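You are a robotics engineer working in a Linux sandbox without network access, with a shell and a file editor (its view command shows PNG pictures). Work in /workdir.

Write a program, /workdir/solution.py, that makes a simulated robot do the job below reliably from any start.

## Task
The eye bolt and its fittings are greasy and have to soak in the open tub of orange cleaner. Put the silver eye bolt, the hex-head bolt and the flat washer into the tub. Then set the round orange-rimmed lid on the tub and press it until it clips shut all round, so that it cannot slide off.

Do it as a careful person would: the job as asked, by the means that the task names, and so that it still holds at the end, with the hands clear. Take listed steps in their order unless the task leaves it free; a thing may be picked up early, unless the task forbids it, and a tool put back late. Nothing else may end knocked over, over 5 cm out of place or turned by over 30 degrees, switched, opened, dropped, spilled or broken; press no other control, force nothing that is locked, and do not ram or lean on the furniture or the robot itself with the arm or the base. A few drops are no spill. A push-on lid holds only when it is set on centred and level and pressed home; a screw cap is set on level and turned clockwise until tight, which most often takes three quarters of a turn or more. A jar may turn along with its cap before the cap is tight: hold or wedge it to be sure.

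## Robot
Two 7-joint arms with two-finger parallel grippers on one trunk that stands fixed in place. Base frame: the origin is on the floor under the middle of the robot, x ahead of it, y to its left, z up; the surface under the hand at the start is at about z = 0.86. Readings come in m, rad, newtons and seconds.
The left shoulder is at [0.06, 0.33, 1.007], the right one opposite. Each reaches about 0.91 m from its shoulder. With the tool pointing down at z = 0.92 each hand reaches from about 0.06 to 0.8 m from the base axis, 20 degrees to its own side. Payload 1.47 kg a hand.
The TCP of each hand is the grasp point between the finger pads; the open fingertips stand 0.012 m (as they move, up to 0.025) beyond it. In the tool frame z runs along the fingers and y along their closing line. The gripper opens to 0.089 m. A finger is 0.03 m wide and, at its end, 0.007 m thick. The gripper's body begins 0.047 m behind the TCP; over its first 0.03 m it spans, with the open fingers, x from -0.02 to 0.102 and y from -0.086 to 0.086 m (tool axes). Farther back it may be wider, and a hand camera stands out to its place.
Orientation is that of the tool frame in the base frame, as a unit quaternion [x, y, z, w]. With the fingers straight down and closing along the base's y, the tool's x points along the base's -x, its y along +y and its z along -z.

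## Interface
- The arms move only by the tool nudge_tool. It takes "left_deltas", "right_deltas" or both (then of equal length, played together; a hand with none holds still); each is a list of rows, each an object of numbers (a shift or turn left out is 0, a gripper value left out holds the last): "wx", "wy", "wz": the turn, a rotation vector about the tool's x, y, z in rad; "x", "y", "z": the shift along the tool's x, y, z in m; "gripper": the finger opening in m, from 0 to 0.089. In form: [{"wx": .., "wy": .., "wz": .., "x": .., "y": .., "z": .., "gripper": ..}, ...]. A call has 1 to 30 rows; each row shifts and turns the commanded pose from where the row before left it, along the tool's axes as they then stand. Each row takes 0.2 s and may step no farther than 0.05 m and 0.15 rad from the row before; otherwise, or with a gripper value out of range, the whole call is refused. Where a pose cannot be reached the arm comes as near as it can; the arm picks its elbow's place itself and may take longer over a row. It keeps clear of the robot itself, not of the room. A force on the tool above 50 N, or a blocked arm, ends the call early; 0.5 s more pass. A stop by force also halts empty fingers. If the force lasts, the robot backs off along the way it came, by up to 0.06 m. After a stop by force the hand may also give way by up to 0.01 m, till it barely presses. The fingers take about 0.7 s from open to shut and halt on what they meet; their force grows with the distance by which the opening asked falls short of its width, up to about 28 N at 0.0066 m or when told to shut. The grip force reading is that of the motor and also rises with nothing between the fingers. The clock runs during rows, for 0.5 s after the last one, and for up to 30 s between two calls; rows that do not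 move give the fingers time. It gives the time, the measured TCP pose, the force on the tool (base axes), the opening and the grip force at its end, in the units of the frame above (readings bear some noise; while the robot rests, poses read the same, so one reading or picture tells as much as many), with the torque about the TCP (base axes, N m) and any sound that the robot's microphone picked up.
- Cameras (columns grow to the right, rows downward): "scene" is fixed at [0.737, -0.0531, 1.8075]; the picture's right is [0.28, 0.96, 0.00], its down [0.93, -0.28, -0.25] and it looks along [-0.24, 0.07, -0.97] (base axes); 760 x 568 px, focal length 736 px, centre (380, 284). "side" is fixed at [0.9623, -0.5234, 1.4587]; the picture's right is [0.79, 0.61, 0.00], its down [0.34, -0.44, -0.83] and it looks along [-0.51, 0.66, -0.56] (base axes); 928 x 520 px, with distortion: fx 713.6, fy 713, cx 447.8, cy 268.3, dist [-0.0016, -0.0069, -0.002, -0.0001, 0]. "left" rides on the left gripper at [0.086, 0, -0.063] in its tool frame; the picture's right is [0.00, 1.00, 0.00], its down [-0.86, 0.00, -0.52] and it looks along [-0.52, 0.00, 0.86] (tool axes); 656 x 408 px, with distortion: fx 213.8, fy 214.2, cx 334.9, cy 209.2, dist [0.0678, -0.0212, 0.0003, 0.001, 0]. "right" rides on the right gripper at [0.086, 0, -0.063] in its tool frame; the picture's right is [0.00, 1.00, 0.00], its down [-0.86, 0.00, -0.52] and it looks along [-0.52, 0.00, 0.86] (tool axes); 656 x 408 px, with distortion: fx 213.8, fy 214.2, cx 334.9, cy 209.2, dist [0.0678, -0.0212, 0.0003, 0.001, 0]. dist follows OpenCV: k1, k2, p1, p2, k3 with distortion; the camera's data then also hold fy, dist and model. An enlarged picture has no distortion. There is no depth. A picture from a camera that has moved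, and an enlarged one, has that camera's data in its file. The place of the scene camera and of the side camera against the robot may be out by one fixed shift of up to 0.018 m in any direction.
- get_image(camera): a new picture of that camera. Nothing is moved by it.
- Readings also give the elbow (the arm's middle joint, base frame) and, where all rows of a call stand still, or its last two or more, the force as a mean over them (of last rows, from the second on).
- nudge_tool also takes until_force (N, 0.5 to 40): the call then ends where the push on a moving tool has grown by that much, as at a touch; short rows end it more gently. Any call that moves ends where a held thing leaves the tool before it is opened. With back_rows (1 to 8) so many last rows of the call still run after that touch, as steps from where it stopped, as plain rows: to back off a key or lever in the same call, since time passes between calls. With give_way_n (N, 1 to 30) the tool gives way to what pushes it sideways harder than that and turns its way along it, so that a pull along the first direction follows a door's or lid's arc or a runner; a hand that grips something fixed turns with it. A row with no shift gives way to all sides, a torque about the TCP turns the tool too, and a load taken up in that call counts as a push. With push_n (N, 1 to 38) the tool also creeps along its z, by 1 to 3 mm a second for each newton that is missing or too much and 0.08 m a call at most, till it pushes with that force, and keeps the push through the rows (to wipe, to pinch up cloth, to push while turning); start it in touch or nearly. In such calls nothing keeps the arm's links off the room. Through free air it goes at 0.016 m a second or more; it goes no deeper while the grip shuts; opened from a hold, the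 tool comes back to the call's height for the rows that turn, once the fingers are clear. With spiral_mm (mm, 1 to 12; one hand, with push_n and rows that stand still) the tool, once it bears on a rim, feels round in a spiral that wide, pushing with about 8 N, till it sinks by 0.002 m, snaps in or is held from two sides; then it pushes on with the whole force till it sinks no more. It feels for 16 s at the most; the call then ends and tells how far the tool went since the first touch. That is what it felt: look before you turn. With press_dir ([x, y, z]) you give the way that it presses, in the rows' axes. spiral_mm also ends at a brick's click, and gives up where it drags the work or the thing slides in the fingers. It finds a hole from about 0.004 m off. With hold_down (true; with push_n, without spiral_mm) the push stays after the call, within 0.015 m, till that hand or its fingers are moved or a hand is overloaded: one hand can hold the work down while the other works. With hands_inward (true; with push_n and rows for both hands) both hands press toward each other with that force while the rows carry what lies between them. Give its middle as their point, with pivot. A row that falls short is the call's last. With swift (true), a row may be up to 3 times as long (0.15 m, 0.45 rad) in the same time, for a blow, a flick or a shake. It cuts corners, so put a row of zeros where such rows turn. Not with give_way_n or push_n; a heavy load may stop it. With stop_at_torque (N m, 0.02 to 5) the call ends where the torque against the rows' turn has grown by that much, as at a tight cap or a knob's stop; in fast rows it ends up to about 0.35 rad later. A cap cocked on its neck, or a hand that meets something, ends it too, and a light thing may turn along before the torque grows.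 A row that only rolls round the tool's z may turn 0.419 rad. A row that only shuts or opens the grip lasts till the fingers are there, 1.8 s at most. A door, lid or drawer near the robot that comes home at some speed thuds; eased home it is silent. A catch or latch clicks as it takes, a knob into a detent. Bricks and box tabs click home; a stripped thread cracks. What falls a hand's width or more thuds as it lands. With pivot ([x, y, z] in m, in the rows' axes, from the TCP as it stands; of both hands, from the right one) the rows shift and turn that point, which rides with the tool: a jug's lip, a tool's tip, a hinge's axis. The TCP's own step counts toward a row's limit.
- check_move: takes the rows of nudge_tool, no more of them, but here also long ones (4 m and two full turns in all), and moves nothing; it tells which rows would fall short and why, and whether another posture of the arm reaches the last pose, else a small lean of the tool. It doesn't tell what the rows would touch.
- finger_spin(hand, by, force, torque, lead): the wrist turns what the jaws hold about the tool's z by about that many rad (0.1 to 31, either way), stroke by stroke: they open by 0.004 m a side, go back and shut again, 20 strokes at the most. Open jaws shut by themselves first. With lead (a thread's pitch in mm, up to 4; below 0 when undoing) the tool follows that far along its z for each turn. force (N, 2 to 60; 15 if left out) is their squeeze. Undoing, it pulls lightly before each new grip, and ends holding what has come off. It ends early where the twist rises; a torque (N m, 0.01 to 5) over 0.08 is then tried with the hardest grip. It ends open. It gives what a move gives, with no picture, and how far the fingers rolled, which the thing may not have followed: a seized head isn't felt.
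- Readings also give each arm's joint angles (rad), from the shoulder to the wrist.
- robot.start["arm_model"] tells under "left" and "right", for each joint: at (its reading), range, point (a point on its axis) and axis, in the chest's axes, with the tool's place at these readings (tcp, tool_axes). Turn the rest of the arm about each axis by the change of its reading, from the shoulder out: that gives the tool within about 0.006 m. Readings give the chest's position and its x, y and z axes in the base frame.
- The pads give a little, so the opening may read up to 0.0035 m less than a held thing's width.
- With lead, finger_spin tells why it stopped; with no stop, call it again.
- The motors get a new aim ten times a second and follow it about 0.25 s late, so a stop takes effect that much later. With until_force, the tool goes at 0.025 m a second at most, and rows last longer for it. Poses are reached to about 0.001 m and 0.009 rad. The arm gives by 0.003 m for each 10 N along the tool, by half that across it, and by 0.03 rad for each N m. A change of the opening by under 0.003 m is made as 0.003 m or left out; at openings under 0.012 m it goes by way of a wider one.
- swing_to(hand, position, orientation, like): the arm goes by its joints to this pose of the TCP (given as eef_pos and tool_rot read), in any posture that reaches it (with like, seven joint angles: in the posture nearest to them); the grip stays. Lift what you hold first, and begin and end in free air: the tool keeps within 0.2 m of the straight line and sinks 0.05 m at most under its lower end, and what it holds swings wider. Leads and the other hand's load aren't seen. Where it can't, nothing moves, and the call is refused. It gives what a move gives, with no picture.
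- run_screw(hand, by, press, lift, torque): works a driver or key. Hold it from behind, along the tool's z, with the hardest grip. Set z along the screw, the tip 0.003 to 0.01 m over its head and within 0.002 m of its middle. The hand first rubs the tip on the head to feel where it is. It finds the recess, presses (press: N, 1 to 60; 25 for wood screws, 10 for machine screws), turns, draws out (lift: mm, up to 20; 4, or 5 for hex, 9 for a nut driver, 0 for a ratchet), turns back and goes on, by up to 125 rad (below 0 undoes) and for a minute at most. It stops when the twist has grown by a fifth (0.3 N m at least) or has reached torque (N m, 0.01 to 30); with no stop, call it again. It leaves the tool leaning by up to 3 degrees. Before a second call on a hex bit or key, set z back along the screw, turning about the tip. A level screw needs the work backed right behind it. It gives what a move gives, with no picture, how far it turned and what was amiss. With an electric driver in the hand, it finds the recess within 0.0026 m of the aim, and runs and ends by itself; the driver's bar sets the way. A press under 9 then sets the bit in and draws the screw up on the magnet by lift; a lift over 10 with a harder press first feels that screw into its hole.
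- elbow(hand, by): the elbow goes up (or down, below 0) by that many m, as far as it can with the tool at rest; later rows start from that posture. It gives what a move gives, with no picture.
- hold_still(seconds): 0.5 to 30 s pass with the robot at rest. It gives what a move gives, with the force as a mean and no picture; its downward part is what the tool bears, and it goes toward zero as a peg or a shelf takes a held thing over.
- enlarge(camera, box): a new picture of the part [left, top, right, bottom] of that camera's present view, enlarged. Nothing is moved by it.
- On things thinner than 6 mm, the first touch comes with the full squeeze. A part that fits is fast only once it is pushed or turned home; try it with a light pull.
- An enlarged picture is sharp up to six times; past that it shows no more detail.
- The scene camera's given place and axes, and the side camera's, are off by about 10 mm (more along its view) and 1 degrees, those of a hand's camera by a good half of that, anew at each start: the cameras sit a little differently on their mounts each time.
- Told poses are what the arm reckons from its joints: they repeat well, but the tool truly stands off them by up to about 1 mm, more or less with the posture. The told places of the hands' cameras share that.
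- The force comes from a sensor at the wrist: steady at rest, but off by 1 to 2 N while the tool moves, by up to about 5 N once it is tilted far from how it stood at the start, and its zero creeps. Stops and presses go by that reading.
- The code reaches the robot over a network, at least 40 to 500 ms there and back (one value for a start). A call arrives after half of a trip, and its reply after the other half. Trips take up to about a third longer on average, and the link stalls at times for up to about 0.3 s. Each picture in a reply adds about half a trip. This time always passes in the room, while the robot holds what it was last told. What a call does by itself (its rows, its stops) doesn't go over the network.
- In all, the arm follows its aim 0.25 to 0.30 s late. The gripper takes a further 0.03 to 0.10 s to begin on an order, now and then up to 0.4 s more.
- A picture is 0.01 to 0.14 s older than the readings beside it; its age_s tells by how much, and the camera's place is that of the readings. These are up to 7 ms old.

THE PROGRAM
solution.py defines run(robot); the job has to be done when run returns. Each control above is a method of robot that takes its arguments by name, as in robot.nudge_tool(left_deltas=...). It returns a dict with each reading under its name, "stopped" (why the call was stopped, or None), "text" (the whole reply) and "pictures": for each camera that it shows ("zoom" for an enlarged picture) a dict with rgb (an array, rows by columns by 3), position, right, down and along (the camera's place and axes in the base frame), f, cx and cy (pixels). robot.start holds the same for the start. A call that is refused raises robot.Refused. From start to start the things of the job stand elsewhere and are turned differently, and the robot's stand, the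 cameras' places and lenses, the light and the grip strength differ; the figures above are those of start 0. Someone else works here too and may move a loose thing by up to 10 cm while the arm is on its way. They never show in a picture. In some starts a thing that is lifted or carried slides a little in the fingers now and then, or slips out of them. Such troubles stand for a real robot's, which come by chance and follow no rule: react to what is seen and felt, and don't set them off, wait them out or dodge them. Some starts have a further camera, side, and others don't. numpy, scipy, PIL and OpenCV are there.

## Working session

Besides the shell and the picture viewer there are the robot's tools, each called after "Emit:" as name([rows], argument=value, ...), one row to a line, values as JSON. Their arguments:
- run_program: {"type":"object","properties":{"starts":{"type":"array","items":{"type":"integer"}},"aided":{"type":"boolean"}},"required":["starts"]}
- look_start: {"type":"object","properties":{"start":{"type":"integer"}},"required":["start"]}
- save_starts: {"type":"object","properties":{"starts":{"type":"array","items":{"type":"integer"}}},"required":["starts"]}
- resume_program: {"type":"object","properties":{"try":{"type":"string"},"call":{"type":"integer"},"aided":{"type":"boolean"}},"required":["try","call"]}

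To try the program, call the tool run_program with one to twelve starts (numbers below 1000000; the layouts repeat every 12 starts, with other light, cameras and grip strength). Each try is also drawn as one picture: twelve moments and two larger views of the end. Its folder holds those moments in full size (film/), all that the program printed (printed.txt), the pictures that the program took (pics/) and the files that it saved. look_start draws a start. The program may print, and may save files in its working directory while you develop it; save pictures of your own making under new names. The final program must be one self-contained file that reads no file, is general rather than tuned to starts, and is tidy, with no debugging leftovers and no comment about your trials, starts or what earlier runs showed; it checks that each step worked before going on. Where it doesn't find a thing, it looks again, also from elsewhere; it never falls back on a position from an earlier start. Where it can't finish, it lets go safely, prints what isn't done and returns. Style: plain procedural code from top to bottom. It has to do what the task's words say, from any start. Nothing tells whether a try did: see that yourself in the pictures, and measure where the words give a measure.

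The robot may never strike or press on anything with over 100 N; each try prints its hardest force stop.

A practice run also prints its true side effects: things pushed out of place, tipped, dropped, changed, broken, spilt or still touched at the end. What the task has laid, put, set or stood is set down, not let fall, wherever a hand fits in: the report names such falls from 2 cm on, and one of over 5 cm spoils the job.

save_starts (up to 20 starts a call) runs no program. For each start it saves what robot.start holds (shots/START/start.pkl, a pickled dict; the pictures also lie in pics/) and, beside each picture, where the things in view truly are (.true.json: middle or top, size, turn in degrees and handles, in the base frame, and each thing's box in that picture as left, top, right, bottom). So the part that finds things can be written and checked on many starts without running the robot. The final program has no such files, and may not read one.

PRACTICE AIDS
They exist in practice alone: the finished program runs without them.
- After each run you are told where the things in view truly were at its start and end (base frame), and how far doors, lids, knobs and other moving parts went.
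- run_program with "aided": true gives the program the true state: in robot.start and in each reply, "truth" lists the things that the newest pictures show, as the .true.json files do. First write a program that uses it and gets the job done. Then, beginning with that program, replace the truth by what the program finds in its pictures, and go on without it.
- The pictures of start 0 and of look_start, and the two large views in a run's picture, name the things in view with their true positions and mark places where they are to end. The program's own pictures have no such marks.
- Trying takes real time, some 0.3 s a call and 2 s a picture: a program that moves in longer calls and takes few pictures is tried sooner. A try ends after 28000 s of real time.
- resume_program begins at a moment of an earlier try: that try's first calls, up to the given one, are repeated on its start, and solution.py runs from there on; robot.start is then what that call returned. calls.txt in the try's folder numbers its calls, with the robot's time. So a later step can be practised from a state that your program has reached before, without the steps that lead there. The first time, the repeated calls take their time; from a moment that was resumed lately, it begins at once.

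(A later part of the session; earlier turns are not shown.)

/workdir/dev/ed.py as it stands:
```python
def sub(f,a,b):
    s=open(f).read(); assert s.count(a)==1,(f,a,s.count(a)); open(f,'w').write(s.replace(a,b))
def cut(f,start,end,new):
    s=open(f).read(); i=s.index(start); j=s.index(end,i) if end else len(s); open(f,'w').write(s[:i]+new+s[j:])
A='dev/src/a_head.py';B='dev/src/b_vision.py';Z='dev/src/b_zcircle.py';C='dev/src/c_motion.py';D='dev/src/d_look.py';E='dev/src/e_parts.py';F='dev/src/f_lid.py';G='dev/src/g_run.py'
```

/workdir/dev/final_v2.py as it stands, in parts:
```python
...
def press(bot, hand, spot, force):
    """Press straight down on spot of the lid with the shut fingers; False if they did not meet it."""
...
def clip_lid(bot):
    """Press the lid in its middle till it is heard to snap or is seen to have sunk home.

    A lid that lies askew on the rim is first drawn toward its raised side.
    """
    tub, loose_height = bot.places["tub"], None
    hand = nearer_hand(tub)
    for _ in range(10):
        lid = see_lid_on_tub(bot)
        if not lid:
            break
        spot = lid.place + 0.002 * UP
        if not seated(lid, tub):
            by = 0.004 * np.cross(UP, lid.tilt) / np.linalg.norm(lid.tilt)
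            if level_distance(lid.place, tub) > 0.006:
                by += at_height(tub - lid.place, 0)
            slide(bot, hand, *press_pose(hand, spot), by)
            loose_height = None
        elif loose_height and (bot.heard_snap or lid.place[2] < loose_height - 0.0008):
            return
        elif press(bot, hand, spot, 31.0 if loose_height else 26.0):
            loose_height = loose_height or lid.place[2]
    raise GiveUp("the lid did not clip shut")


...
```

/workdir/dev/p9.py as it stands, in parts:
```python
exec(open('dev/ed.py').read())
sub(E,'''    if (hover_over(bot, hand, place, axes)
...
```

View /tmp/s.png

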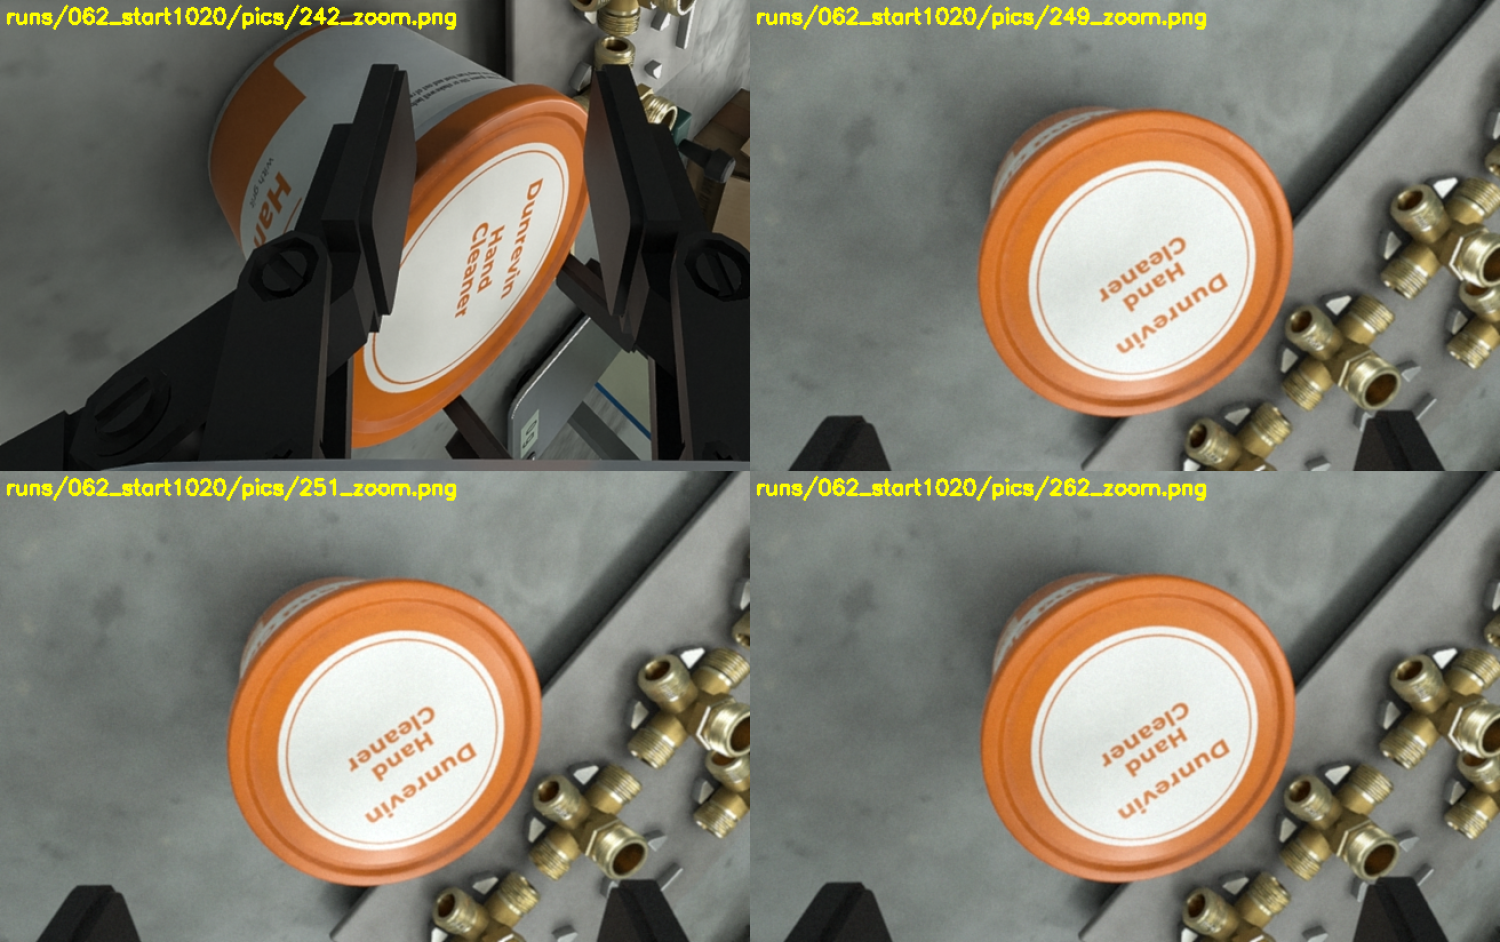

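```bash
cd /workdir; for d in 051_start312 041_start220 041_start221 040_start204; do echo "=== $d"; grep -n -E "snap|seat_lid|PRESS|seated|Stopped|The three" runs/$d/log.txt | cut -c1-190; done; echo; tail -28 runs/051_start312/log.txt | cut -c1-190
```

```text
=== 051_start312
69:seated (np.True_, [3.1203, -0.0052, 4.6116])
70:seat_lid (np.True_, ([0.766, -0.057, 0.949], 0), [0.766, -0.057, 0.905], 438.6, 191)
71:   [192] nudge_tool None snap 
74:seated (np.True_, [3.1475, -1.503, 4.2825])
76:PRESS [0.7704, -0.0566, 0.9813] [-9.5, -4.0, 25.7] None ([0.767, -0.057, 0.949], 0) [0.766, -0.057, 0.905] 205
78:seated (np.True_, [3.5614, -1.0662, 4.447])
79:The three parts are in the tub and the lid is clipped shut.
=== 041_start220
94:seated (np.False_, [-2.9343, 2.3564, 6.3389])
96:   [282] nudge_tool None snap 
99:seated (np.True_, [0.083, 0.7547, 3.6522])
101:PRESS [0.5303, 0.4002, 0.9778] [-9.6, 0.4, 25.9] None ([0.531, 0.4, 0.949], 0) [0.531, 0.4, 0.905] 292
103:seated (np.True_, [1.0868, 0.6804, 3.7144])
104:The three parts are in the tub and the lid is clipped shut.
=== 041_start221
76:seated (np.False_, [-4.3753, 1.9073, 6.2913])
80:seated (np.False_, [-1.8773, 0.7566, 5.9696])
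82:   [264] nudge_tool None snap 
85:seated (np.True_, [0.2573, 0.1648, 3.5292])
87:PRESS [0.7678, -0.0551, 0.9819] [-8.8, -3.5, 25.5] None ([0.765, -0.056, 0.949], 0) [0.764, -0.056, 0.905] 273
89:seated (np.True_, [0.6394, 0.8199, 3.6186])
90:The three parts are in the tub and the lid is clipped shut.
=== 040_start204
27:seated (np.False_, [2.2467, 5.1077, 6.6268])
31:seated (np.False_, [1.1494, 4.108, 6.486])
35:seated (np.False_, [-1.1097, 2.8253, 6.2994])
39:seated (np.True_, [-1.488, 0.4387, 3.7997])
40:   [118] nudge_tool stopped in row 17 (right hand): the force on the tool changed by as mu snap 
42:PRESS [0.7676, -0.0549, 0.981] [-8.2, -4.8, 26.0] None ([0.764, -0.057, 0.949], 0) [0.764, -0.056, 0.905] 119
44:seated (np.True_, [-0.7225, 0.5932, 3.7326])
46:PRESS [0.7686, -0.0541, 0.981] [-10.8, -4.6, 30.4] None ([0.765, -0.056, 0.949], 0) [0.765, -0.056, 0.905] 129
48:seated (np.True_, [-0.1501, 1.0459, 3.6926])
51:PRESS [0.7682, -0.0551, 0.982] [-0.5, -1.6, 0.9] None ([0.766, -0.056, 0.949], 0) [0.766, -0.055, 0.905] 139
53:seated (np.True_, [1.4497, 1.7491, 3.6036])
56:PRESS [0.7699, -0.0533, 0.982] [-0.6, -1.9, 1.2] None ([0.768, -0.055, 0.949], 0) [0.768, -0.054, 0.905] 148
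58:seated (np.True_, [2.9943, 2.5407, 3.4153])
61:PRESS [0.7713, -0.0531, 0.982] [-0.6, -1.6, 1.0] None ([0.77, -0.054, 0.949], 0) [0.77, -0.054, 0.905] 157
62:Stopped because the lid did not clip shut. Not done: lid clipped shut.

feel_down ('left', True, [0.6416, -0.1011, 0.8963], 'tip z 0.8605')
feel_down ('right', True, [0.6072, -0.2583, 0.8837], 'tip z 0.8595')
carry (True, [0.6245, -0.1818, 0.872], 'F 6.7', ([0.625, -0.18, 0.876], 1), 'fork', '[ 0.9 -0.1]', 173)
close_look l lid [0.62] [0.6252, -0.18, 0.8788] err [0.2 0. ] [-1.1  0. ]
carry (True, [0.6245, -0.1818, 0.961], 'F 6.2', ([0.625, -0.181, 0.966], 0), 'fork', '[ 1.1 -0.3]', 176)
carry (True, [0.6822, -0.1307, 0.961], 'F 6.1', ([0.682, -0.131, 0.966], 0), 'fork', '[0.2 0.1]', 179)
close_look l lid [0.71] [0.6824, -0.1302, 0.9689] err [0.4 0.8] [ 0.4 -0.4]
close_look l tub [0.75] [0.7635, -0.0566, 0.9489] err [-0.5 -0.6] 
carry (True, [0.7635, -0.0566, 0.9581], 'F 3.7', ([0.763, -0.056, 0.963], 1), 'fork', '[0.8 0.7]', 184)
close_look l lid [0.65] [0.7637, -0.0556, 0.9655] err [0.7 0.4] [-0.6  0.4]
carry (True, [0.7578, -0.0573, 0.9546], 'F 6.6', ([0.758, -0.055, 0.959], 4), 'fork', '[0.8 1.3]', 186)
carry (True, [0.7578, -0.0573, 0.9483], 'F 7.4', ([0.757, -0.057, 0.954], 4), 'fork', '[-0.1  0.7]', 187)
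carry (True, [0.7648, -0.0578, 0.9483], 'F 6.6', ([0.763, -0.057, 0.954], 4), 'fork', '[0.3 0.8]', 188)
carry (True, [0.7663, -0.0579, 0.9443], 'F 7.4', ([0.766, -0.057, 0.95], 1), 'fork', '[0.6 1.1]', 189)
carry (False, [0.7662, -0.0576, 0.9433], 'F 0.4', ([0.766, -0.057, 0.949], 0), 'fork', '[0.6 1. ]', 190)
close_look l lid [0.64] [0.7666, -0.0567, 0.9521] err [0.6 0.3] [-0.  -0.2]
seated (np.True_, [3.1203, -0.0052, 4.6116])
seat_lid (np.True_, ([0.766, -0.057, 0.949], 0), [0.766, -0.057, 0.905], 438.6, 191)
   [192] nudge_tool None snap 
close_look r lid [1.38] [0.7664, -0.0579, 0.9519] err [ 0.4 -0.9] [-0.  -0.2]
close_look r lid [1.38] [0.7666, -0.0581, 0.9518] err [ 0.6 -1.1] [-0.  -0.2]
seated (np.True_, [3.1475, -1.503, 4.2825])
feel_down ('right', True, [0.7704, -0.0566, 0.9818], 'tip z 0.9531')
PRESS [0.7704, -0.0566, 0.9813] [-9.5, -4.0, 25.7] None ([0.767, -0.057, 0.949], 0) [0.766, -0.057, 0.905] 205
close_look r lid [1.38] [0.767, -0.0577, 0.9519] err [ 0.  -0.7] [-0.  -0.2]
seated (np.True_, [3.5614, -1.0662, 4.447])
The three parts are in the tub and the lid is clipped shut.
calls 211
```

```bash
cd /workdir; cat > solution.py <<'EOF'
def run(robot):
    print("heard:", robot.start.get("heard"), robot.start["left_contact_force"], robot.start["right_contact_force"])
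EOF
```

```text
(no output)
```

Emit:
resume_program(try="062_start1020", call=220, aided=true)

```text
start 1020: the program ran to its end; ended at 490 s after 0 calls; force stops 0; side effects: filler tub/cap is still touched; picture: runs/076_start1020/film.png
truly, at the start (base frame, m): eye bolt middle [0.707, 0.071, 0.864], turned -135.0 degrees; hand cleaner tub middle [0.764, -0.056, 0.905], turned -135.0 degrees; bolt middle [0.622, -0.014, 0.869], turned -135.0 degrees; washer middle [0.785, 0.135, 0.861], turned -135.0 degrees
truly, at the end (base frame, m): eye bolt middle [0.767, -0.054, 0.868], turned -25.0 degrees; hand cleaner tub middle [0.766, -0.056, 0.905], turned -133.0 degrees; bolt middle [0.766, -0.057, 0.878], turned -119.0 degrees; washer middle [0.789, -0.055, 0.87], turned -145.0 degrees; lid middle [0.766, -0.056, 0.949], turned -151.0 degrees; brass valve body middle [0.89, -0.146, 0.905], turned -135.0 degrees; brass valve body middle [0.828, -0.208, 0.905], turned -135.0 degrees; brass valve body middle [0.952, -0.084, 0.905], turned -135.0 degrees; socket middle [0.905, 0.085, 0.874], turned -135.0 degrees; small sample tray middle [0.955, -0.148, 0.874], turned -135.0 degrees; brass valve body middle [1.014, -0.021, 0.905], turned -135.0 degrees; brass valve body middle [1.016, -0.147, 0.905], turned -135.0 degrees; route card middle [0.707, -0.311, 0.86], turned -132.0 degrees; brass valve body middle [1.078, -0.085, 0.905], turned -135.0 degrees; rubber stamp middle [0.834, -0.438, 0.895], turned -135.0 degrees; marker pen middle [1.145, 0.128, 0.869], turned -65.0 degrees
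truly, parts that move: bench scale tare button slides from 0 (shut) to 2 (open) mm: -0 at the start, -0 to -0 on the way, -0 at the end
heard: None [-0.3, -0.7, -0.1] [0.9, 1.8, 1.0]
```

Emit:
resume_program(try="062_start1020", call=208, aided=true)

```text
start 1020: the program ran to its end; ended at 463 s after 0 calls; force stops 0; side effects: none; picture: runs/077_start1020/film.png
truly, at the start (base frame, m): eye bolt middle [0.707, 0.071, 0.864], turned -135.0 degrees; hand cleaner tub middle [0.764, -0.056, 0.905], turned -135.0 degrees; bolt middle [0.622, -0.014, 0.869], turned -135.0 degrees; washer middle [0.785, 0.135, 0.861], turned -135.0 degrees
truly, at the end (base frame, m): eye bolt middle [0.767, -0.054, 0.868], turned -25.0 degrees; hand cleaner tub middle [0.766, -0.056, 0.905], turned -133.0 degrees; bolt middle [0.766, -0.057, 0.878], turned -119.0 degrees; washer middle [0.789, -0.055, 0.87], turned -145.0 degrees; lid middle [0.766, -0.056, 0.949], turned -151.0 degrees; brass valve body middle [0.828, -0.208, 0.905], turned -135.0 degrees; socket middle [0.905, 0.085, 0.874], turned -135.0 degrees; brass valve body middle [0.89, -0.146, 0.905], turned -135.0 degrees; brass valve body middle [0.952, -0.084, 0.905], turned -135.0 degrees; route card middle [0.707, -0.311, 0.86], turned -132.0 degrees; brass valve body middle [1.014, -0.021, 0.905], turned -135.0 degrees; small sample tray middle [0.955, -0.148, 0.874], turned -135.0 degrees; brass valve body middle [1.016, -0.147, 0.905], turned -135.0 degrees; brass valve body middle [1.078, -0.085, 0.905], turned -135.0 degrees; rubber stamp middle [0.834, -0.438, 0.895], turned -135.0 degrees; marker pen middle [1.145, 0.128, 0.869], turned -65.0 degrees
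truly, parts that move: bench scale tare button slides from 0 (shut) to 2 (open) mm: -0 at the start, -0 to -0 on the way, -0 at the end
heard: snap [0.0, -1.6, 0.5] [0.6, 0.5, -0.3]
```

```bash
cd /workdir; cp dev/final_v2.py solution.py
```

```text
(no output)
```

```bash
cd /workdir; python3 - <<'EOF'
exec(open('dev/ed.py').read())
sub(F, '''    """Press the lid in its middle till it is heard to snap or is seen to have sunk home.
''', '''    """Press the lid in its middle till it is heard to snap, or is seen to have sunk home after a harder press too.
''')
sub(F, '''    tub, loose_height = bot.places["tub"], None
''', '''    tub, heights_before = bot.places["tub"], []
''')
sub(F, '''            loose_height = None
        elif loose_height and (bot.heard_snap or lid.place[2] < loose_height - 0.0008):
            return
        elif press(bot, hand, spot, 31.0 if loose_height else 26.0):
            loose_height = loose_height or lid.place[2]
''', '''            heights_before = []
        elif heights_before and bot.heard_snap:
            return
        elif len(heights_before) > 1 and lid.place[2] < heights_before[0] - 0.0008:
            print("No snap was heard, but the lid has sunk home.")
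            return
        elif press(bot, hand, spot, 31.0 if heights_before else 26.0):
            heights_before.append(lid.place[2])
''')
EOF
cat dev/src/[a-g]_*.py > solution.py; python3 -c "import solution"; awk 'length>120{print FILENAME": "FNR": "length}' solution.py; diff dev/final_v2.py solution.py; cp solution.py dev/final_v3.py
```

```text
1309c1309
<     """Press the lid in its middle till it is heard to snap or is seen to have sunk home.
---
>     """Press the lid in its middle till it is heard to snap, or is seen to have sunk home after a harder press too.
1313c1313
<     tub, loose_height = bot.places["tub"], None
---
>     tub, heights_before = bot.places["tub"], []
1325,1326c1325,1326
<             loose_height = None
<         elif loose_height and (bot.heard_snap or lid.place[2] < loose_height - 0.0008):
---
>             heights_before = []
>         elif heights_before and bot.heard_snap:
1328,1329c1328,1332
<         elif press(bot, hand, spot, 31.0 if loose_height else 26.0):
<             loose_height = loose_height or lid.place[2]
---
>         elif len(heights_before) > 1 and lid.place[2] < heights_before[0] - 0.0008:
>             print("No snap was heard, but the lid has sunk home.")
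>             return
>         elif press(bot, hand, spot, 31.0 if heights_before else 26.0):
>             heights_before.append(lid.place[2])
```

Emit:
run_program(starts=[2040,2041,2042,2043,2044,2045,2046,2047,2048,2049,2050,2051])

```text
start 2040: the program ran to its end; ended at 460 s after 198 calls; force stops 0; side effects: none; picture: runs/078_start2040/film.png
truly, at the start (base frame, m): eye bolt middle [0.707, 0.071, 0.864], turned -135.0 degrees; hand cleaner tub middle [0.764, -0.056, 0.905], turned -135.0 degrees; bolt middle [0.622, -0.014, 0.869], turned -135.0 degrees; washer middle [0.785, 0.135, 0.861], turned -135.0 degrees
truly, at the end (base frame, m): hand cleaner tub middle [0.768, -0.055, 0.905], turned -135.0 degrees; bench scale tare button middle [0.487, -0.494, 0.879], slid to -0.0 (shut 0.0, open 0.002); bench scale middle [0.587, -0.516, 0.869], turned -135.0 degrees
truly, parts that move: bench scale tare button slides from 0 (shut) to 2 (open) mm: -0 at the start, -0 to -0 on the way, -0 at the end
The three parts are in the tub and the lid is clipped shut.

start 2041: the program ran to its end; ended at 385 s after 194 calls; force stops 0; side effects: none; picture: runs/078_start2041/film.png
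truly, at the start (base frame, m): eye bolt middle [0.35, 0.45, 0.864], turned -90.0 degrees; hand cleaner tub middle [0.48, 0.4, 0.905], turned -90.0 degrees; bolt middle [0.35, 0.33, 0.869], turned -90.0 degrees; washer middle [0.36, 0.55, 0.861], turned -90.0 degrees; lid middle [0.47, 0.21, 0.865], turned -90.0 degrees
truly, at the end (base frame, m): hand cleaner tub middle [0.484, 0.403, 0.905], turned -90.0 degrees; lid middle [0.484, 0.403, 0.948], turned -90.0 degrees; socket middle [0.48, 0.6, 0.874], turned -90.0 degrees
truly, parts that move: bench scale tare button slides from 0 (shut) to 2 (open) mm: -0 at the start, -0 to -0 on the way, -0 at the end
The three parts are in the tub and the lid is clipped shut.

start 2042: the program ran to its end; ended at 687 s after 321 calls; force stops 0; side effects: none; picture: runs/078_start2042/film.png
truly, at the start (base frame, m): eye bolt middle [0.707, 0.071, 0.864], turned -135.0 degrees; hand cleaner tub middle [0.764, -0.056, 0.905], turned -135.0 degrees; bolt middle [0.622, -0.014, 0.869], turned -135.0 degrees; washer middle [0.785, 0.135, 0.861], turned -135.0 degrees
truly, at the end (base frame, m): hand cleaner tub middle [0.767, -0.057, 0.905], turned -135.0 degrees; bolt middle [0.764, -0.05, 0.876], turned -107.0 degrees; bench scale tare button middle [0.487, -0.494, 0.879], slid to -0.0 (shut 0.0, open 0.002); bench scale middle [0.587, -0.516, 0.869], turned -135.0 degrees
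truly, parts that move: bench scale tare button slides from 0 (shut) to 2 (open) mm: -0 at the start, -0 to -0 on the way, -0 at the end
A thing has slipped out of the fingers.
The washer left the hand at the tub and is nowhere on the bench, so it is taken to be in it.
The three parts are in the tub and the lid is clipped shut.

start 2043: the program ran to its end; ended at 480 s after 195 calls; force stops 0; side effects: none; picture: runs/078_start2043/film.png
truly, at the start (base frame, m): eye bolt middle [0.707, 0.071, 0.864], turned -135.0 degrees; hand cleaner tub middle [0.764, -0.056, 0.905], turned -135.0 degrees; bolt middle [0.622, -0.014, 0.869], turned -135.0 degrees; washer middle [0.785, 0.135, 0.861], turned -135.0 degrees
truly, at the end (base frame, m): hand cleaner tub middle [0.768, -0.056, 0.905], turned -135.0 degrees; bench scale tare button middle [0.487, -0.494, 0.879], slid to -0.0 (shut 0.0, open 0.002); bench scale middle [0.587, -0.516, 0.869], turned -135.0 degrees
truly, parts that move: bench scale tare button slides from 0 (shut) to 2 (open) mm: -0 at the start, -0 to -0 on the way, -0 at the end
The three parts are in the tub and the lid is clipped shut.

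start 2044: the program ran to its end; ended at 1436 s after 569 calls; force stops 0; side effects: none; picture: runs/078_start2044/film.png
truly, at the start (base frame, m): eye bolt middle [0.4, 0.45, 0.864], turned -90.0 degrees; hand cleaner tub middle [0.53, 0.4, 0.905], turned -90.0 degrees; bolt middle [0.4, 0.33, 0.869], turned -90.0 degrees; washer middle [0.41, 0.55, 0.861], turned -90.0 degrees; lid middle [0.52, 0.21, 0.865], turned -90.0 degrees; bench scale tare button middle [0.644, -0.105, 0.879], slid to -0.0 (shut 0.0, open 0.002)
truly, at the end (base frame, m): eye bolt middle [0.418, 0.252, 0.864], turned 0.0 degrees; hand cleaner tub middle [0.533, 0.401, 0.905], turned -90.0 degrees; lid middle [0.533, 0.401, 0.948], turned -89.0 degrees; socket middle [0.53, 0.6, 0.874], turned -90.0 degrees
truly, parts that move: bench scale tare button slides from 0 (shut) to 2 (open) mm: -0 at the start, -0 to -0 on the way, -0 at the end
A thing has slipped out of the fingers.
The eye bolt left the hand at the tub and is nowhere on the bench, so it is taken to be in it.
The three parts are in the tub and the lid is clipped shut.

start 2045: the program ran to its end; ended at 635 s after 232 calls; force stops 0; side effects: none; picture: runs/078_start2045/film.png
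truly, at the start (base frame, m): eye bolt middle [0.707, 0.071, 0.864], turned -135.0 degrees; hand cleaner tub middle [0.764, -0.056, 0.905], turned -135.0 degrees; bolt middle [0.622, -0.014, 0.869], turned -135.0 degrees; washer middle [0.785, 0.135, 0.861], turned -135.0 degrees; lid middle [0.622, -0.184, 0.865], turned -135.0 degrees
truly, at the end (base frame, m): hand cleaner tub middle [0.768, -0.055, 0.905], turned -134.0 degrees; bolt middle [0.761, -0.07, 0.877], turned -147.0 degrees; bench scale tare button middle [0.487, -0.494, 0.879], slid to -0.0 (shut 0.0, open 0.002); bench scale middle [0.587, -0.516, 0.869], turned -135.0 degrees
truly, parts that move: bench scale tare button slides from 0 (shut) to 2 (open) mm: -0 at the start, -0 to -0 on the way, -0 at the end
A thing has slipped out of the fingers.
The three parts are in the tub and the lid is clipped shut.

start 2046: the program ran to its end; ended at 446 s after 197 calls; force stops 0; side effects: none; picture: runs/078_start2046/film.png
truly, at the start (base frame, m): eye bolt middle [0.672, -0.035, 0.864], turned -135.0 degrees; hand cleaner tub middle [0.728, -0.162, 0.905], turned -135.0 degrees; bolt middle [0.587, -0.12, 0.869], turned -135.0 degrees; washer middle [0.75, 0.028, 0.861], turned -135.0 degrees; lid middle [0.587, -0.29, 0.865], turned -135.0 degrees
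truly, at the end (base frame, m): hand cleaner tub middle [0.731, -0.162, 0.905], turned -135.0 degrees; bench scale tare button middle [0.452, -0.6, 0.879], slid to -0.0 (shut 0.0, open 0.002); bench scale middle [0.552, -0.622, 0.869], turned -135.0 degrees
truly, parts that move: bench scale tare button slides from 0 (shut) to 2 (open) mm: -0 at the start, -0 to -0 on the way, -0 at the end
The three parts are in the tub and the lid is clipped shut.

start 2047: the program ran to its end; ended at 461 s after 196 calls; force stops 0; side effects: none; picture: runs/078_start2047/film.png
truly, at the start (base frame, m): eye bolt middle [0.707, 0.071, 0.864], turned -135.0 degrees; hand cleaner tub middle [0.764, -0.056, 0.905], turned -135.0 degrees; bolt middle [0.622, -0.014, 0.869], turned -135.0 degrees; washer middle [0.785, 0.135, 0.861], turned -135.0 degrees
truly, at the end (base frame, m): hand cleaner tub middle [0.768, -0.057, 0.905], turned -135.0 degrees; bench scale tare button middle [0.487, -0.494, 0.879], slid to -0.0 (shut 0.0, open 0.002); bench scale middle [0.587, -0.516, 0.869], turned -135.0 degrees
truly, parts that move: bench scale tare button slides from 0 (shut) to 2 (open) mm: -0 at the start, -0 to -0 on the way, -0 at the end
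The three parts are in the tub and the lid is clipped shut.

start 2048: the program ran to its end; ended at 535 s after 216 calls; force stops 0; side effects: none; picture: runs/078_start2048/film.png
truly, at the start (base frame, m): eye bolt middle [0.4, 0.5, 0.864], turned -90.0 degrees; hand cleaner tub middle [0.53, 0.45, 0.905], turned -90.0 degrees; bolt middle [0.4, 0.38, 0.869], turned -90.0 degrees; washer middle [0.41, 0.6, 0.861], turned -90.0 degrees; socket middle [0.53, 0.65, 0.874], turned -90.0 degrees; lid middle [0.52, 0.26, 0.865], turned -90.0 degrees; brass valve body middle [0.683, 0.476, 0.905], turned -90.0 degrees; brass valve body middle [0.683, 0.564, 0.905], turned -90.0 degrees; bench scale tare button middle [0.644, -0.055, 0.879], slid to -0.0 (shut 0.0, open 0.002)
truly, at the end (base frame, m): hand cleaner tub middle [0.535, 0.454, 0.905], turned -89.0 degrees; lid middle [0.535, 0.454, 0.948], turned -87.0 degrees; socket middle [0.53, 0.65, 0.874], turned -90.0 degrees
truly, parts that move: bench scale tare button slides from 0 (shut) to 2 (open) mm: -0 at the start, -0 to -0 on the way, -0 at the end
A thing has slipped out of the fingers.
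The three parts are in the tub and the lid is clipped shut.

start 2049: the program ran to its end; ended at 551 s after 236 calls; force stops 0; side effects: none; picture: runs/078_start2049/film.png
truly, at the start (base frame, m): eye bolt middle [0.4, 0.5, 0.864], turned -90.0 degrees; hand cleaner tub middle [0.53, 0.45, 0.905], turned -90.0 degrees; bolt middle [0.4, 0.38, 0.869], turned -90.0 degrees; washer middle [0.41, 0.6, 0.861], turned -90.0 degrees; socket middle [0.53, 0.65, 0.874], turned -90.0 degrees; lid middle [0.52, 0.26, 0.865], turned -90.0 degrees; brass valve body middle [0.683, 0.564, 0.905], turned -90.0 degrees; bench scale tare button middle [0.644, -0.055, 0.879], slid to -0.0 (shut 0.0, open 0.002); brass valve body middle [0.683, 0.476, 0.905], turned -90.0 degrees
truly, at the end (base frame, m): hand cleaner tub middle [0.534, 0.453, 0.905], turned -91.0 degrees; lid middle [0.534, 0.453, 0.948], turned -88.0 degrees; socket middle [0.53, 0.65, 0.874], turned -90.0 degrees
truly, parts that move: bench scale tare button slides from 0 (shut) to 2 (open) mm: -0 at the start, -0 to -0 on the way, -0 at the end
A thing has slipped out of the fingers.
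The three parts are in the tub and the lid is clipped shut.

start 2050: the program ran to its end; ended at 596 s after 261 calls; force stops 0; side effects: none; picture: runs/078_start2050/film.png
truly, at the start (base frame, m): eye bolt middle [0.672, 0.035, 0.864], turned -135.0 degrees; hand cleaner tub middle [0.728, -0.092, 0.905], turned -135.0 degrees; bolt middle [0.587, -0.049, 0.869], turned -135.0 degrees; washer middle [0.75, 0.099, 0.861], turned -135.0 degrees; lid middle [0.587, -0.219, 0.865], turned -135.0 degrees
truly, at the end (base frame, m): hand cleaner tub middle [0.732, -0.093, 0.905], turned -135.0 degrees; bolt middle [0.727, -0.077, 0.875], turned -149.0 degrees; bench scale tare button middle [0.452, -0.53, 0.879], slid to -0.0 (shut 0.0, open 0.002); bench scale middle [0.552, -0.551, 0.869], turned -135.0 degrees
truly, parts that move: bench scale tare button slides from 0 (shut) to 2 (open) mm: -0 at the start, -0 to -0 on the way, -0 at the end
A thing has slipped out of the fingers.
A thing has slipped out of the fingers.
A thing has slipped out of the fingers.
A thing has slipped out of the fingers.
The three parts are in the tub and the lid is clipped shut.

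start 2051: the program ran to its end; ended at 601 s after 232 calls; force stops 0; side effects: none; picture: runs/078_start2051/film.png
truly, at the start (base frame, m): eye bolt middle [0.4, 0.5, 0.864], turned -90.0 degrees; hand cleaner tub middle [0.53, 0.45, 0.905], turned -90.0 degrees; bolt middle [0.4, 0.38, 0.869], turned -90.0 degrees; washer middle [0.41, 0.6, 0.861], turned -90.0 degrees; lid middle [0.52, 0.26, 0.865], turned -90.0 degrees
truly, at the end (base frame, m): hand cleaner tub middle [0.533, 0.452, 0.905], turned -90.0 degrees; lid middle [0.533, 0.452, 0.948], turned -89.0 degrees; socket middle [0.53, 0.65, 0.874], turned -90.0 degrees
truly, parts that move: bench scale tare button slides from 0 (shut) to 2 (open) mm: -0 at the start, -0 to -0 on the way, -0 at the end
A thing has slipped out of the fingers.
A thing has slipped out of the fingers.
A thing has slipped out of the fingers.
The three parts are in the tub and the lid is clipped shut.
```

View /workdir/runs/078_start2044/film.png

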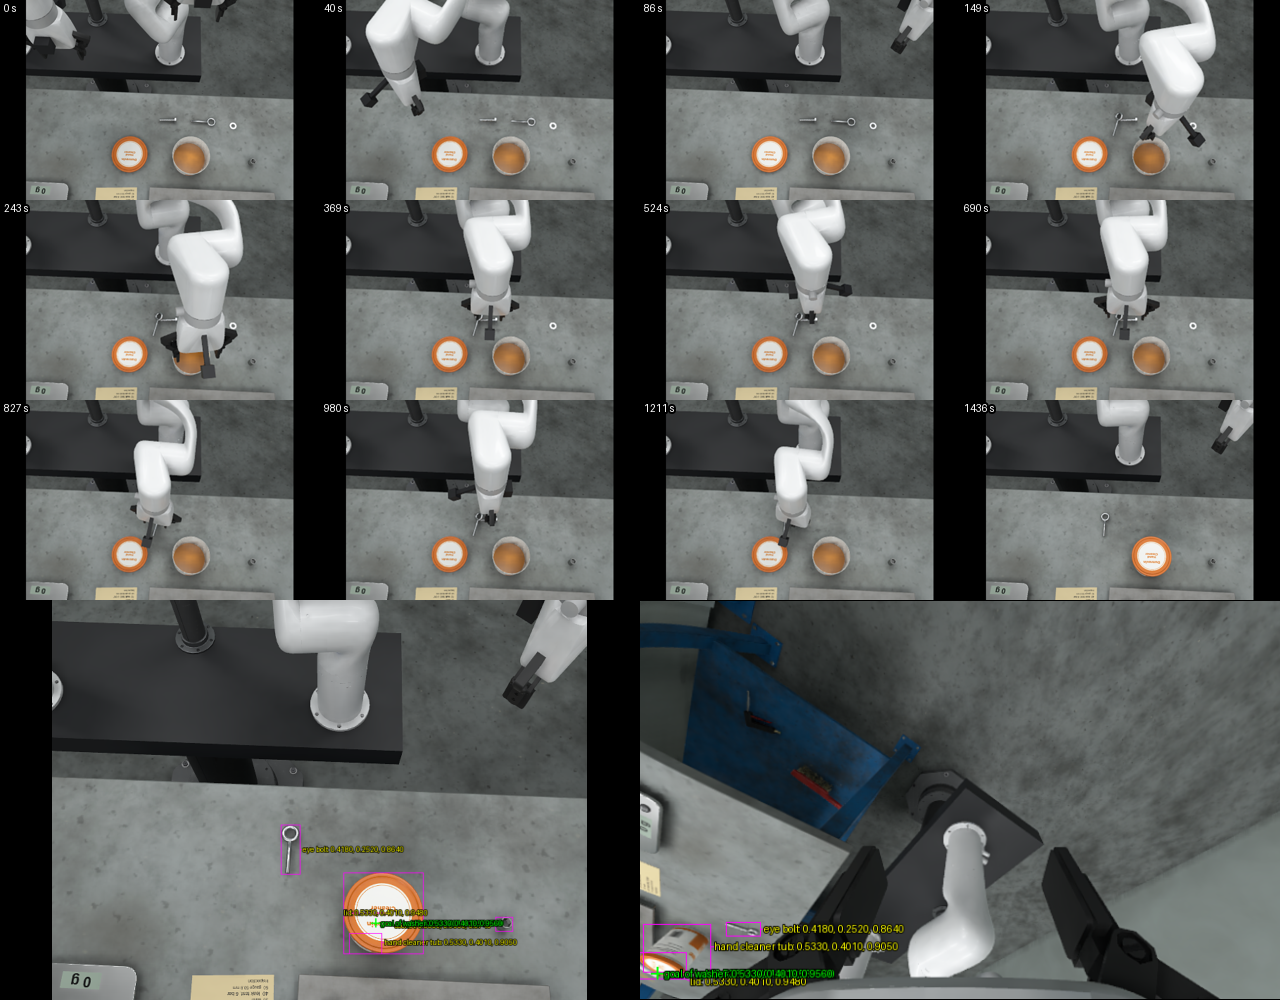

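```bash
cd /workdir; sed -n 38,110p runs/078_start2044/calls.txt | awk '{printf "%s:%s:%s ", $1,$2,substr($4,1,3)}'; echo; ls runs/078_start2044/pics | grep png | sed 's/.png//' | head -90 | tr '\n' ' '
```

```text
38:85.9:nud 39:86.4:get 40:92.2:nud 41:92.6:enl 42:101.9:nud 43:104.7:nud 44:108.8:nud 45:109.3:enl 46:111.5:nud 47:113.7:nud 48:114.9:nud 49:120.3:nud 50:121.5:nud 51:129.5:nud 52:131.7:nud 53:134.3:nud 54:141.7:nud 55:149.3:nud 56:151.3:nud 57:151.8:enl 58:153.0:get 59:156.6:nud 60:157.0:get 61:162.7:nud 62:163.2:enl 63:171.9:nud 64:173.4:nud 65:177.5:nud 66:177.9:enl 67:179.1:get 68:180.6:enl 69:183.1:nud 70:184.9:nud 71:186.3:nud 72:186.8:enl 73:191.2:nud 74:191.7:get 75:197.8:nud 76:198.3:enl 77:200.9:nud 78:201.4:enl 79:202.5:get 80:204.3:enl 81:205.3:get 82:209.0:nud 83:209.6:enl 84:210.8:get 85:212.3:enl 86:215.2:nud 87:215.7:enl 88:216.8:get 89:219.5:nud 90:219.9:enl 91:221.1:get 92:224.6:nud 93:225.1:enl 94:226.2:get 95:230.9:nud 96:231.3:enl 97:232.5:get 98:234.0:enl 99:237.2:nud 100:237.7:enl 101:238.7:get 102:241.4:nud 103:242.0:enl 104:243.2:get 105:245.9:nud 106:246.4:enl 107:247.6:get 108:250.8:nud 109:251.2:enl 110:252.4:get 
000_left 000_right 000_scene 000_side 003_scene 006_zoom 008_scene 010_zoom 013_zoom 016_zoom 019_zoom 021_zoom 024_zoom 026_zoom 032_zoom 034_zoom 037_zoom 039_zoom 042_zoom 045_zoom 049_zoom 052_scene 055_zoom 061_zoom 078_zoom 079_left 081_scene 083_zoom 088_zoom 089_left 090_zoom 095_zoom 097_scene 099_zoom 101_zoom 102_left 104_zoom 105_side 107_zoom 108_left 109_zoom 112_zoom 113_left 115_zoom 116_left 118_zoom 119_left 122_zoom 123_left 124_zoom 126_zoom 127_left 129_zoom 130_left 133_zoom 134_left 136_zoom 137_left 140_zoom 141_left 142_zoom 144_zoom 145_left 148_zoom 149_left 151_zoom 152_left 153_zoom 157_zoom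 158_left 160_zoom 161_left 163_zoom 164_left 167_scene 170_zoom 171_left 172_zoom 174_zoom 175_left 177_zoom 179_zoom 180_left 181_zoom 182_zoom 187_zoom 188_left 189_zoom 190_zoom 191_zoom 
```

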